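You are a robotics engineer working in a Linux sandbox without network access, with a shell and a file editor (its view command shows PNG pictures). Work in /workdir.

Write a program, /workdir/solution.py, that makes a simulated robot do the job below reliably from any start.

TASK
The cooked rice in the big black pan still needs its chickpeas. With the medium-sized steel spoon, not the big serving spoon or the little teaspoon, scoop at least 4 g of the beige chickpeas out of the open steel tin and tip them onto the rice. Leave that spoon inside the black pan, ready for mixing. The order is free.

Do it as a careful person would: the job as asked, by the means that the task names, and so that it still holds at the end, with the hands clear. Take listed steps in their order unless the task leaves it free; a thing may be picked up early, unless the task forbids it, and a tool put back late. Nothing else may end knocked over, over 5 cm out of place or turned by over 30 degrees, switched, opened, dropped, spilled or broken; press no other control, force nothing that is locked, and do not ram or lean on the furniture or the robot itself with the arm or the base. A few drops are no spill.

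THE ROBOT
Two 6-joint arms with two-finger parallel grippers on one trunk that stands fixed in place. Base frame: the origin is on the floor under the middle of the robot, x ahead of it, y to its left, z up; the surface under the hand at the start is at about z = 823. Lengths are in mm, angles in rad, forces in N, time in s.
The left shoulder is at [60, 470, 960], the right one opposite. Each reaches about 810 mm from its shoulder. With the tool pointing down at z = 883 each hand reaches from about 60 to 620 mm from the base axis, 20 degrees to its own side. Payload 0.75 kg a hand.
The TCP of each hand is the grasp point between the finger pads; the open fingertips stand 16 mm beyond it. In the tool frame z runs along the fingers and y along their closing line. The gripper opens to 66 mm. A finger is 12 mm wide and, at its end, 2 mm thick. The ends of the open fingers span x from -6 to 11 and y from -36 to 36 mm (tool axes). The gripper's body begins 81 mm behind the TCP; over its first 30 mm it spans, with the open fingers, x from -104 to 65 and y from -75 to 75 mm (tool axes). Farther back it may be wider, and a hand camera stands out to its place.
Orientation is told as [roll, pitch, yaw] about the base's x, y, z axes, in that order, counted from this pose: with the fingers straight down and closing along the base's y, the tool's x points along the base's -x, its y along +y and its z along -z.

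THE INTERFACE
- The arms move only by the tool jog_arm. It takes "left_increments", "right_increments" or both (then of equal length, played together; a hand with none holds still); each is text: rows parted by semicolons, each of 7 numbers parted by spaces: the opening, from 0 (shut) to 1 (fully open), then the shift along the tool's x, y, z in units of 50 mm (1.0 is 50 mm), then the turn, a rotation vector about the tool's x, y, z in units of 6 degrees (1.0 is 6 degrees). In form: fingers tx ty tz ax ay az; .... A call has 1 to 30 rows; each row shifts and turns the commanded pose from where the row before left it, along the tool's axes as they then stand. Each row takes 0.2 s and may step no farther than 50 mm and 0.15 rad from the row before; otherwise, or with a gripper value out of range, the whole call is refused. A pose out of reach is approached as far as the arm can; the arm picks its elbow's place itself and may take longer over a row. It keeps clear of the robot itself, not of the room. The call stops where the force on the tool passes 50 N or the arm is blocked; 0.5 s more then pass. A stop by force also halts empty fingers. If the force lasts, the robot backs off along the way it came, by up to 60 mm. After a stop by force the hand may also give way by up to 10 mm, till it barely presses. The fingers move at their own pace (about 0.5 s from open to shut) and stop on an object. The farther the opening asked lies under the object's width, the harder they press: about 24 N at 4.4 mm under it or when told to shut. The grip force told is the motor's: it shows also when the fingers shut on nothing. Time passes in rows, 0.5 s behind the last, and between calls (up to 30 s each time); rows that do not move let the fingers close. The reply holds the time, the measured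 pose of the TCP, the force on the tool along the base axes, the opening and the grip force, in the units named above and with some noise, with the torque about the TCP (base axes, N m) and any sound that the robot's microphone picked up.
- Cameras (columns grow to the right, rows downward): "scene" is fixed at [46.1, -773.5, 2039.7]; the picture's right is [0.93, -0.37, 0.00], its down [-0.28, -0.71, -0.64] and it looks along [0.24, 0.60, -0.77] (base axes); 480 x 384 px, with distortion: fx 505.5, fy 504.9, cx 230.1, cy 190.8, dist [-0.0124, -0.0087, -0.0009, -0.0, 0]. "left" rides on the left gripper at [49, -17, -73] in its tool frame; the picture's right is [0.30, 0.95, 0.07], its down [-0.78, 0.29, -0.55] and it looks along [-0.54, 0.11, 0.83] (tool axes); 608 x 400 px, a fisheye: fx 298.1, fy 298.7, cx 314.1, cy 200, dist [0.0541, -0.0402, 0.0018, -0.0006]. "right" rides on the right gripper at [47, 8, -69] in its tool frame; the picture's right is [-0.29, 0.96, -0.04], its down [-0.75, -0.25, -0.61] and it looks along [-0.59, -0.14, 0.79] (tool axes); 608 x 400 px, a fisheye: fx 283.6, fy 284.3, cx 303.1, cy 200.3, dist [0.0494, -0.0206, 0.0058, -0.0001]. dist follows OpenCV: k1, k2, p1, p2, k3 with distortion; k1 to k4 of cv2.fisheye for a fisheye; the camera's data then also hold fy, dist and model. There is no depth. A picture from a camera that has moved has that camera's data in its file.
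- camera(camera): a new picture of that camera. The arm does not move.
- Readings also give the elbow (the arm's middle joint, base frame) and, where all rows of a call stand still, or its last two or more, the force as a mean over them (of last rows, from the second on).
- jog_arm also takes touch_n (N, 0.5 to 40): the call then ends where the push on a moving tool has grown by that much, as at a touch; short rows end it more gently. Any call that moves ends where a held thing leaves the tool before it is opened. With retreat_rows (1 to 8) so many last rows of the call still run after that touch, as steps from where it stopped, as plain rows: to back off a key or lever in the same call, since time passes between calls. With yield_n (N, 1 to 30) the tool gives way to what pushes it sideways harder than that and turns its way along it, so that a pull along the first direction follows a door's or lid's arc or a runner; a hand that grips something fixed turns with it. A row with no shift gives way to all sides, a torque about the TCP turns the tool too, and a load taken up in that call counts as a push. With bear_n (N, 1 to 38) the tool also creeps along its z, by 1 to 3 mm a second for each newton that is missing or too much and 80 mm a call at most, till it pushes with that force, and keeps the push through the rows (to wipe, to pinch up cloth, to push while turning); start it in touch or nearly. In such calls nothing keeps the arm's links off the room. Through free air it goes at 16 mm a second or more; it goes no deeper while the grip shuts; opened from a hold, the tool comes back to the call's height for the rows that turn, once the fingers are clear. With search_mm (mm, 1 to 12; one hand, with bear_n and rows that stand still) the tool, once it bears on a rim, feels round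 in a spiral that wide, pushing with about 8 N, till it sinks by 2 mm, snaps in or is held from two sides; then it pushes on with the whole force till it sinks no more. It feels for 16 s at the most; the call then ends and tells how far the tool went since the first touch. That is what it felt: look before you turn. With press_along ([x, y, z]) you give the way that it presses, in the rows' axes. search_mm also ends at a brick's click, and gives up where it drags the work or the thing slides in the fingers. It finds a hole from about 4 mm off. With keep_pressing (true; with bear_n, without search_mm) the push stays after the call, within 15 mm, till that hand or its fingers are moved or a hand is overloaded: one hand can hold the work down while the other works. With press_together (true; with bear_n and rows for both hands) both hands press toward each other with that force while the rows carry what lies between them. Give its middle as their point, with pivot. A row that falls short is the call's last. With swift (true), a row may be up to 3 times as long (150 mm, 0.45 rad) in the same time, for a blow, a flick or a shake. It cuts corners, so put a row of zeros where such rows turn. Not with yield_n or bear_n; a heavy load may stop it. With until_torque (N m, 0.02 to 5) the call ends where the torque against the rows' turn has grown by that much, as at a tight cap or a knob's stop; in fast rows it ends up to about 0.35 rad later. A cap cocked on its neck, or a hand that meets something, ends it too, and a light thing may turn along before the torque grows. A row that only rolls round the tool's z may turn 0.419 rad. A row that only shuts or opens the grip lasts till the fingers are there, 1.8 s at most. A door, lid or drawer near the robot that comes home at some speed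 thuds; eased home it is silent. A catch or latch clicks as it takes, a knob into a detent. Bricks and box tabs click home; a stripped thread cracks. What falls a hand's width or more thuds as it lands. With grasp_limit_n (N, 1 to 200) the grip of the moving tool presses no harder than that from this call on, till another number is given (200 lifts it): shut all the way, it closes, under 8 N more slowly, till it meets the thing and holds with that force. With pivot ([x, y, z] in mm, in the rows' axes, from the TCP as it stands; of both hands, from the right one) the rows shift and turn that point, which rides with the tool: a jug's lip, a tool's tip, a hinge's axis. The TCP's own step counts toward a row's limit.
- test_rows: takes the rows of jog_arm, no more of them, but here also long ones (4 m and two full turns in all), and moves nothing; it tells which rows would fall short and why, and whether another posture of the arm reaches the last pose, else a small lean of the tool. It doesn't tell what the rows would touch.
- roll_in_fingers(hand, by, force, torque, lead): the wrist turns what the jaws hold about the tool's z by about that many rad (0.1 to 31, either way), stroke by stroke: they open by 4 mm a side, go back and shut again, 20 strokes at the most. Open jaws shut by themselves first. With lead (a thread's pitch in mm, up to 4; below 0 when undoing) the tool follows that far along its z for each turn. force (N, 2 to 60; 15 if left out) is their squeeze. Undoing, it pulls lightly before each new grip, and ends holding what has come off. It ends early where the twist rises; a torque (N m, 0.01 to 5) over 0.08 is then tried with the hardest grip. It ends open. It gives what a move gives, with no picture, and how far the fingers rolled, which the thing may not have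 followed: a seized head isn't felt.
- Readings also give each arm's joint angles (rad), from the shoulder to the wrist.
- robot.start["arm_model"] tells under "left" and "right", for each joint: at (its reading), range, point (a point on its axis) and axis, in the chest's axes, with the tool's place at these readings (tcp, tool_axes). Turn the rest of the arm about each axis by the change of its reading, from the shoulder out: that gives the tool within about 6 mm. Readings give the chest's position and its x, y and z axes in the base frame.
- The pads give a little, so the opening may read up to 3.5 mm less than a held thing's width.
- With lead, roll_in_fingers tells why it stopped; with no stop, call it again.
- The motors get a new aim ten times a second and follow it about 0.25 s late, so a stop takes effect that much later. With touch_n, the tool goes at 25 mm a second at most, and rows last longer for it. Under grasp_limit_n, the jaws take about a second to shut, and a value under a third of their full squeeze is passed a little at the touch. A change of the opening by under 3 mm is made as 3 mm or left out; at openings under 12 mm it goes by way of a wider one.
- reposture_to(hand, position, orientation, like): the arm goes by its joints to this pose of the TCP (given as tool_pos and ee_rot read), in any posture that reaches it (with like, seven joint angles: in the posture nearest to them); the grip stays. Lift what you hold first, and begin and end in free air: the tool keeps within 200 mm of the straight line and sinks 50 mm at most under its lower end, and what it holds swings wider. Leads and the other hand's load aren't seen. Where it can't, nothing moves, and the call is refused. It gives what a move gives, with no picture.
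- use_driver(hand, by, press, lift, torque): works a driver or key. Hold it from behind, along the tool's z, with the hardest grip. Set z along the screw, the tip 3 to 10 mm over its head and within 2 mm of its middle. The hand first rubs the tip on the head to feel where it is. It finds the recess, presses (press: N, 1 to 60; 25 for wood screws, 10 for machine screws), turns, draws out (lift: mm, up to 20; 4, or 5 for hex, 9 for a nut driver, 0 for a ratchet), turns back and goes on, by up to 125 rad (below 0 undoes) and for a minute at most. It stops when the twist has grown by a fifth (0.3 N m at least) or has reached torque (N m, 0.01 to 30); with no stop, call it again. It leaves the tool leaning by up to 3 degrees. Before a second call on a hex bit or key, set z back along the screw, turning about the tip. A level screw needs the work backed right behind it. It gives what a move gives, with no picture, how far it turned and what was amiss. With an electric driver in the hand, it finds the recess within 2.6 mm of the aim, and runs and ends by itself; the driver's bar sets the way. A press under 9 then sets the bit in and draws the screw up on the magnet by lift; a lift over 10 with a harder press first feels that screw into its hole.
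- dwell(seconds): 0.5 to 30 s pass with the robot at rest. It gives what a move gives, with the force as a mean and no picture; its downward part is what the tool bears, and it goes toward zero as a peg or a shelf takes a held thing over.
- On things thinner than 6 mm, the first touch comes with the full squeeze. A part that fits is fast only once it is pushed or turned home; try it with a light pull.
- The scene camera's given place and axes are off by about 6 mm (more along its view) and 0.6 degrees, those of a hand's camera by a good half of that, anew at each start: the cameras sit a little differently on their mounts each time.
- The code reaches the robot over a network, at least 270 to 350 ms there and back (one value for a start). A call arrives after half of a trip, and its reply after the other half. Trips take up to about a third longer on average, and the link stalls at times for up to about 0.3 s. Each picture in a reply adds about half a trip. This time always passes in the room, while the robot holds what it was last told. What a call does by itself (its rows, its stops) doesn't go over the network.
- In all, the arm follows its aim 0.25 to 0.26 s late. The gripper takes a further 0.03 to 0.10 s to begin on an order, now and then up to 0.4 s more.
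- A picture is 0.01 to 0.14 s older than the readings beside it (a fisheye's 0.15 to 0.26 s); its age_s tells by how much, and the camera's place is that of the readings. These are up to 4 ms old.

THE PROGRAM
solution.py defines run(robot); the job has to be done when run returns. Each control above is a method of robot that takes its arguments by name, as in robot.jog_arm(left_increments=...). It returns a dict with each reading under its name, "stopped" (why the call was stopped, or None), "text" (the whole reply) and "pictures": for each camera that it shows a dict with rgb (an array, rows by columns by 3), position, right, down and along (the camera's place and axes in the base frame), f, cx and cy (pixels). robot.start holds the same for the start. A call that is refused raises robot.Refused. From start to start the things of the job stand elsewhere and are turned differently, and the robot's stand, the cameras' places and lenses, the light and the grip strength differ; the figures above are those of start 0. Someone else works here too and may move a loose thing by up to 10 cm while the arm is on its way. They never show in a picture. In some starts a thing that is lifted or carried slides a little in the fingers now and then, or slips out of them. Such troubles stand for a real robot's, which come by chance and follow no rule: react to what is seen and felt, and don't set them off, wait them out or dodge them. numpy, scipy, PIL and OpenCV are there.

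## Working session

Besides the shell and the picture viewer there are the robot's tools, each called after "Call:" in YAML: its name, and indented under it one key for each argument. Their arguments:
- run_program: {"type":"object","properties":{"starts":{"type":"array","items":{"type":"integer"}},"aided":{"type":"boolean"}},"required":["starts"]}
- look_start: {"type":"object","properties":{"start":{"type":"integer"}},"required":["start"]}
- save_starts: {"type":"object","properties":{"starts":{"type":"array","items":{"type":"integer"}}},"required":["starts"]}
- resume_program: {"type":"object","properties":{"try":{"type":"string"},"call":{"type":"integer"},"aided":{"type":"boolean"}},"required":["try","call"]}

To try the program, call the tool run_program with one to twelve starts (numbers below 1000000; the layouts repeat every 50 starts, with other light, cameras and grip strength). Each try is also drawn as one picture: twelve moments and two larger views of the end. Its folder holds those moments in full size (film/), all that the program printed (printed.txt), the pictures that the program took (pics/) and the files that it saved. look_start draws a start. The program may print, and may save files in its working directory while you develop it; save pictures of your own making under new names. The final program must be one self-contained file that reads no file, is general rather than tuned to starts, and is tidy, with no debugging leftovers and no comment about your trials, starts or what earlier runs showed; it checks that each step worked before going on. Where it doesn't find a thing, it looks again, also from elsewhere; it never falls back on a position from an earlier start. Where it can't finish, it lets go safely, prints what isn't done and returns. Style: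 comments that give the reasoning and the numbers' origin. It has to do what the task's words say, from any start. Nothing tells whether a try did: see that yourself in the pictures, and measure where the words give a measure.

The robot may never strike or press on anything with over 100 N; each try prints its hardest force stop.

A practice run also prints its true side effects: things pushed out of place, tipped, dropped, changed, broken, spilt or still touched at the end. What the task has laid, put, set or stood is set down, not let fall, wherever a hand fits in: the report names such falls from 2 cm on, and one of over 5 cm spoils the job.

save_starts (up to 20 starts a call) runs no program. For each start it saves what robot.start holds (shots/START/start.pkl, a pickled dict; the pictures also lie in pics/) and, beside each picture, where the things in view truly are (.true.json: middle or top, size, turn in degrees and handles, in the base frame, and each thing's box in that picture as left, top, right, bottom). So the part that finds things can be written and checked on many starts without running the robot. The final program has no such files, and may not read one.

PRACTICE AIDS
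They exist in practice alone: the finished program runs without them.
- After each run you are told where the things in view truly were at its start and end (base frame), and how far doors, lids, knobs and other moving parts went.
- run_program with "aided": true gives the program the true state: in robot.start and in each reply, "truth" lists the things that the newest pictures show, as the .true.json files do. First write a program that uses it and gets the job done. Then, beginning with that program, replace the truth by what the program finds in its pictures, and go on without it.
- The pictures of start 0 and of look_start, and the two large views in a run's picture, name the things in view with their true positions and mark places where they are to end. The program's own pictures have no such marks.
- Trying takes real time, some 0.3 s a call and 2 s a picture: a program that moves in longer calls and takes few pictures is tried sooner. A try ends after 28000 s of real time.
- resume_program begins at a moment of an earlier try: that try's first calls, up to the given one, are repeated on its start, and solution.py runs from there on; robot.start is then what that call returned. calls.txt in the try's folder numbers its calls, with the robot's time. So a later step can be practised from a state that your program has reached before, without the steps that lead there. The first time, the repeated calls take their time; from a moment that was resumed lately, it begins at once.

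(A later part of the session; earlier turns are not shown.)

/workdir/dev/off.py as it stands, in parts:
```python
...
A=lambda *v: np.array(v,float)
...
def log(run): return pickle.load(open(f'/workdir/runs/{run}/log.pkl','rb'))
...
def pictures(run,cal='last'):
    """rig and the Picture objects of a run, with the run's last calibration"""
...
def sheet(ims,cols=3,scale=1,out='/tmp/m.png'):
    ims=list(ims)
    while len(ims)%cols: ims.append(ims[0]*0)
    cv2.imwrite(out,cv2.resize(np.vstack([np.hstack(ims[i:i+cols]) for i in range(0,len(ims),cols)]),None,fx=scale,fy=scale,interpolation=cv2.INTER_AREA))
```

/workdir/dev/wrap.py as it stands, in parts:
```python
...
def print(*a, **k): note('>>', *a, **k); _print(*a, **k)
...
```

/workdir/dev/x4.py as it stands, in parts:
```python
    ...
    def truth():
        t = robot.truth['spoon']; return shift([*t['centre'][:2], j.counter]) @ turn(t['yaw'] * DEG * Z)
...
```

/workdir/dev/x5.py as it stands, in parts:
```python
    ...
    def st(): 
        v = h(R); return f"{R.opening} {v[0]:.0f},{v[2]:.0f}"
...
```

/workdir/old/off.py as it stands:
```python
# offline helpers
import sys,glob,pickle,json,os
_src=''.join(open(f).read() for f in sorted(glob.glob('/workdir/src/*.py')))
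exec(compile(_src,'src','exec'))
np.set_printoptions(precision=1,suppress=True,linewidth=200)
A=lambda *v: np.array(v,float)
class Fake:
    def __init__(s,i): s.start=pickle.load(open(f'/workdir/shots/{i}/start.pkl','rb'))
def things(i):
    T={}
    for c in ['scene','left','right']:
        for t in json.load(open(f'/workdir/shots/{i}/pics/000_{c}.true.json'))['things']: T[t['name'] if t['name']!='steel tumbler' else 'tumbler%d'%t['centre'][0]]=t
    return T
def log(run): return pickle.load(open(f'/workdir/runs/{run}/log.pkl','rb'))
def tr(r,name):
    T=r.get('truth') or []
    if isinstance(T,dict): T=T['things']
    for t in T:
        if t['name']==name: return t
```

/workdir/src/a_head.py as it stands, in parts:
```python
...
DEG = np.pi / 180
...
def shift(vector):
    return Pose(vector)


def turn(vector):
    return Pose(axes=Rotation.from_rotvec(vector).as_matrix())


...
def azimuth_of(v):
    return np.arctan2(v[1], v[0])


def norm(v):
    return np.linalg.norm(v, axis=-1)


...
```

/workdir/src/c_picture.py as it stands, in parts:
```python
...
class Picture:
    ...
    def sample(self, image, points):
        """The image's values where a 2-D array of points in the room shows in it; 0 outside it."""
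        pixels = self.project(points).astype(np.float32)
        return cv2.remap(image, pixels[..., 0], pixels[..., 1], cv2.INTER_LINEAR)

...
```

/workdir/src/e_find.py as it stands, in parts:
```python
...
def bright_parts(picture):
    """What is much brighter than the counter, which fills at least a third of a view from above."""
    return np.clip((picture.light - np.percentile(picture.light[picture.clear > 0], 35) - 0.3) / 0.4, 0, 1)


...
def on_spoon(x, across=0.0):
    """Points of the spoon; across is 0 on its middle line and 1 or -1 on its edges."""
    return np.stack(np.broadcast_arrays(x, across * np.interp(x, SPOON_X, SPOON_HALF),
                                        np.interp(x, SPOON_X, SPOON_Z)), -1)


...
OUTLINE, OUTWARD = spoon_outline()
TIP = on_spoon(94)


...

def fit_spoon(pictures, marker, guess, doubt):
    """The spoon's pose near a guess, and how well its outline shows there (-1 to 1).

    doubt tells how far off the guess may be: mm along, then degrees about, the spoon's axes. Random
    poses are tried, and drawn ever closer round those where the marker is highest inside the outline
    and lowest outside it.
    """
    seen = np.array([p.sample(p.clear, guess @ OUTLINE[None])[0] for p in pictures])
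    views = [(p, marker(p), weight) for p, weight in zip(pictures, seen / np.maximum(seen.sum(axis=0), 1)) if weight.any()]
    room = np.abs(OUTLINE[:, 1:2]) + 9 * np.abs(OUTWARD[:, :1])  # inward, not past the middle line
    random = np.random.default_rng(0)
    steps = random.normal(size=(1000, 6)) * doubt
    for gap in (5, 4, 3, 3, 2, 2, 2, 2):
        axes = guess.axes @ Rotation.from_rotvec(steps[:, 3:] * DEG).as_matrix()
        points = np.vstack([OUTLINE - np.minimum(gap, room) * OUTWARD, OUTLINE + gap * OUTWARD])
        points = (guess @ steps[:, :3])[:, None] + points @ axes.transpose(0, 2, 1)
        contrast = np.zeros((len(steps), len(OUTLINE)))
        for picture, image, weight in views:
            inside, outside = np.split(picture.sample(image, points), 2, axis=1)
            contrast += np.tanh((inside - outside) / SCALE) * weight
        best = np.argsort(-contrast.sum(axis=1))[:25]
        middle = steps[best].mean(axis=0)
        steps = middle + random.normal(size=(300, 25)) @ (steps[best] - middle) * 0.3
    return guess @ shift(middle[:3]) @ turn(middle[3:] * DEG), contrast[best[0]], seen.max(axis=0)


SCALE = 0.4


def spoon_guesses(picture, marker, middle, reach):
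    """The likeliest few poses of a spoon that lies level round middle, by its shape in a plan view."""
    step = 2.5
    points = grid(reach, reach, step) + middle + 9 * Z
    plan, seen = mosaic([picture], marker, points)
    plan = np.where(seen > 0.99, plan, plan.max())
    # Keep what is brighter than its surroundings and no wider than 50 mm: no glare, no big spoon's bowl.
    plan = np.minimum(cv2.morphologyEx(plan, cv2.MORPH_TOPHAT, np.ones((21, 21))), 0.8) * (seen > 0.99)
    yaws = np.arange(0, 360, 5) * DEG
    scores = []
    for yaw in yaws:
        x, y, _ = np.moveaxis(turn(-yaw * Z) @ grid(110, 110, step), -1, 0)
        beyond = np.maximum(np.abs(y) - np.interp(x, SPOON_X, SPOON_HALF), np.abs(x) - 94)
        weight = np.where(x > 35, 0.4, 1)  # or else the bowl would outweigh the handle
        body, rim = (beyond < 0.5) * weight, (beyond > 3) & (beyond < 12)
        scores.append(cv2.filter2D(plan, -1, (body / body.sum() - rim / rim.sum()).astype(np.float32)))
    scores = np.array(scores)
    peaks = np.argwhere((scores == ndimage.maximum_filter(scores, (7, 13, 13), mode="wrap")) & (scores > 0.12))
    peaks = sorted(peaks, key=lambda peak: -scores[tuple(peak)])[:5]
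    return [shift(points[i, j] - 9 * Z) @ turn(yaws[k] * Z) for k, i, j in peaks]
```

```bash
cd /workdir && python - <<'E'
p='src/e_find.py'; s=open(p).read()
a=s.index('def fit_spoon'); b=s.index('def spoon_guesses')
s=s[:a]+'''def fit_spoon(pictures, marker, guess, doubt):
    """The spoon's pose near a guess, how well its outline shows (-1 to 1) and the share in view.

    doubt tells how far off the guess may be: mm along the spoon's axes, then degrees about them at
    the bottom of its bowl. Random poses are tried, and drawn ever closer round those where the marker
    is highest inside the outline and lowest outside it.
    """
    seen = np.array([p.sample(p.clear, guess @ OUTLINE[None])[0] for p in pictures])
    share = seen.max(axis=0).mean()
    weights = seen / np.maximum(seen.sum(axis=0), 1) / max(share * len(OUTLINE), 1)
    views = [(picture, marker(picture), weight) for picture, weight in zip(pictures, weights) if weight.any()]
    room = np.abs(OUTLINE[:, 1:2]) + 9 * np.abs(OUTWARD[:, :1])  # inward, not past the middle line
    pivot = guess @ shift(BOWL)
    random = np.random.default_rng(0)
    steps = random.normal(size=(1500, 6)) * doubt
    for gap in (5, 4, 3, 3, 2, 2, 2, 2):
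        axes = pivot.axes @ Rotation.from_rotvec(steps[:, 3:] * DEG).as_matrix()
        points = np.vstack([OUTLINE - np.minimum(gap, room) * OUTWARD, OUTLINE + gap * OUTWARD]) - BOWL
        points = (pivot @ steps[:, :3])[:, None] + points @ axes.transpose(0, 2, 1)
        contrast = np.zeros(len(steps))
        for picture, image, weight in views:
            inside, outside = np.split(picture.sample(image, points), 2, axis=1)
            contrast += np.tanh((inside - outside) / 0.4) @ weight
        best = steps[np.argsort(-contrast)[:25]]
        middle = best.mean(axis=0)
        steps = middle + random.normal(size=(300, 25)) @ (best - middle) * 0.3
    return pivot @ shift(middle[:3]) @ turn(middle[3:] * DEG) @ shift(-BOWL), contrast.max(), share


'''+s[b:]
s=s.replace("TIP = on_spoon(94)\n","TIP, BOWL = on_spoon(94), 60 * X\n")
open(p,'w').write(s)
E
cat > /tmp/v.py <<'E'
exec(open('/workdir/dev/off.py').read())
ims=[]
for s in (0,1,7,10):
    rig,Ps=pictures(f'021_start{s}'); st=[e for e in log(f'021_start{s}') if 'state' in e][-1]['state']; rice=A(*st['job']['rice'][1]); t=Ps[-1].truth['spoon']
    print(s,t['centre'],t['yaw'],rice)
    for S in (Ps[-1:],Ps[-2:],[p for p in Ps if p.tag=='work/watch/look'][:1]):
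        F=[fit_spoon(S,sleekness,g,(6,4,0,0,0,3)) for p in S for g in spoon_guesses(p,sleekness,rice,170)]
        print('  ',len(S),[(f[0].at[:2].round().tolist(),round(azimuth_of(f[0].x)/DEG),round(float(f[1]*f[2]),2)) for f in sorted(F,key=lambda f:-f[1]*f[2])[:4]])
E
python /tmp/v.py
```

```text
0 [465.0, 335.0, 870.0] 40.0 [472. 324. 866.]
   1 [([343.0, 383.0], 93, 0.53), ([347.0, 356.0], -84, 0.49), ([420.0, 466.0], 22, 0.35), ([343.0, 476.0], -87, 0.28)]
   2 [([343.0, 374.0], 93, 0.41), ([458.0, 325.0], -144, 0.36), ([347.0, 357.0], -84, 0.35), ([421.0, 466.0], 23, 0.32)]
   1 [([390.0, 452.0], -150, 0.44), ([324.0, 362.0], 88, 0.41), ([404.0, 460.0], 25, 0.39), ([435.0, 472.0], -169, 0.33)]
1 [435.0, 133.0, 866.0] 40.0 [434. 130. 863.]
   1 [([319.0, 159.0], -109, 0.45), ([331.0, 191.0], -107, 0.43), ([303.0, 128.0], 56, 0.38), ([520.0, 189.0], 132, 0.37)]
   2 [([401.0, 120.0], 43, 0.48), ([522.0, 186.0], 131, 0.38), ([306.0, 132.0], 56, 0.36), ([332.0, 188.0], -105, 0.35)]
   1 [([287.0, 145.0], -117, 0.44), ([314.0, 192.0], 62, 0.39), ([265.0, 108.0], 58, 0.36), ([486.0, 283.0], 168, 0.27)]
7 [435.0, 198.0, 868.0] 41.0 [444. 188. 862.]
   1 [([384.0, 248.0], 69, 0.43), ([389.0, 263.0], 70, 0.41), ([396.0, 287.0], -110, 0.4), ([372.0, 220.0], -115, 0.39)]
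   2 [([426.0, 189.0], 42, 0.6), ([388.0, 261.0], -111, 0.4), ([399.0, 295.0], 75, 0.37), ([388.0, 260.0], 70, 0.36)]
   1 [([363.0, 229.0], 64, 0.48), ([571.0, 38.0], 42, 0.36), ([559.0, 19.0], 137, 0.3), ([571.0, 20.0], -134, 0.27)]
10 [417.0, 208.0, 863.0] 39.0 [418. 198. 854.]
   1 [([330.0, 264.0], -113, 0.47), ([251.0, 43.0], -89, 0.45), ([350.0, 316.0], 70, 0.44), ([251.0, 63.0], 88, 0.42)]
   2 [([394.0, 256.0], -48, 0.4), ([343.0, 157.0], -149, 0.35), ([424.0, 159.0], -173, 0.34), ([350.0, 315.0], 70, 0.32)]
   1 [([313.0, 261.0], -116, 0.46), ([310.0, 244.0], 56, 0.44), ([245.0, 66.0], -90, 0.36), ([246.0, 54.0], -88, 0.34)]
```

```bash
cd /workdir && cat > /tmp/v.py <<'E'
exec(open('/workdir/dev/off.py').read())
def sleekness(picture):
    corners = np.log10(cv2.cornerMinEigenVal(picture.light, 5) + 1e-6)
    m = np.clip((-2.3 - corners)/0.6, 0, 1) * bright_parts(picture)
    return cv2.GaussianBlur(cv2.dilate(m,np.ones((3,3))),(0,0),1).astype(np.float32)
ims=[]
for s in (0,1,7,10):
    rig,Ps=pictures(f'021_start{s}'); st=[e for e in log(f'021_start{s}') if 'state' in e][-1]['state']; rice=A(*st['job']['rice'][1])-3*Z; t=Ps[-1].truth['spoon']
    print(s,t['centre'],t['yaw'],rice)
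    for S in (Ps[-1:],Ps[-2:],[p for p in Ps if p.tag=='work/watch/look'][:1]):
        F=[fit_spoon(S,sleekness,g,(6,4,0,0,0,3)) for p in S for g in spoon_guesses(p,sleekness,rice,170) if norm(g.at-rice)<110]
        F=sorted(F,key=lambda f:-f[1]*f[2])
        print('  ',len(S),[(f[0].at[:2].round().tolist(),round(azimuth_of(f[0].x)/DEG),round(float(f[1]*f[2]),2)) for f in F[:4]])
    for p in Ps[-2:]: ims.append(cv2.cvtColor((sleekness(p)*255).astype(np.uint8),cv2.COLOR_GRAY2BGR))
sheet(ims,4,0.5)
E
python /tmp/v.py
```

```text
0 [465.0, 335.0, 870.0] 40.0 [472. 324. 863.]
   1 [([459.0, 324.0], 42, 0.58), ([412.0, 288.0], -146, 0.53), ([432.0, 304.0], 43, 0.37), ([461.0, 326.0], -148, 0.36)]
   2 [([455.0, 320.0], 40, 0.54), ([454.0, 320.0], 40, 0.53), ([455.0, 320.0], 40, 0.5), ([411.0, 288.0], -146, 0.38)]
   1 []
1 [435.0, 133.0, 866.0] 40.0 [434. 130. 860.]
   1 [([426.0, 139.0], 42, 0.66), ([398.0, 118.0], -150, 0.48), ([377.0, 100.0], -147, 0.48), ([391.0, 169.0], -112, 0.24)]
   2 [([423.0, 137.0], 42, 0.58), ([400.0, 118.0], 44, 0.47), ([377.0, 99.0], -145, 0.42), ([377.0, 100.0], -145, 0.39)]
   1 []
7 [435.0, 198.0, 868.0] 41.0 [444. 188. 859.]
   1 [([436.0, 194.0], 42, 0.72), ([384.0, 154.0], -148, 0.45), ([432.0, 191.0], -152, 0.41), ([496.0, 168.0], -91, 0.18)]
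   2 [([433.0, 194.0], 42, 0.62), ([431.0, 192.0], 42, 0.61), ([387.0, 156.0], -145, 0.43), ([427.0, 185.0], -150, 0.36)]
   1 []
10 [417.0, 208.0, 863.0] 39.0 [418. 198. 851.]
   1 [([416.0, 209.0], 40, 0.69), ([365.0, 173.0], -150, 0.44)]
   2 [([411.0, 208.0], 41, 0.56), ([407.0, 205.0], 41, 0.55), ([405.0, 201.0], 39, 0.54), ([360.0, 168.0], -149, 0.35)]
   1 []
```

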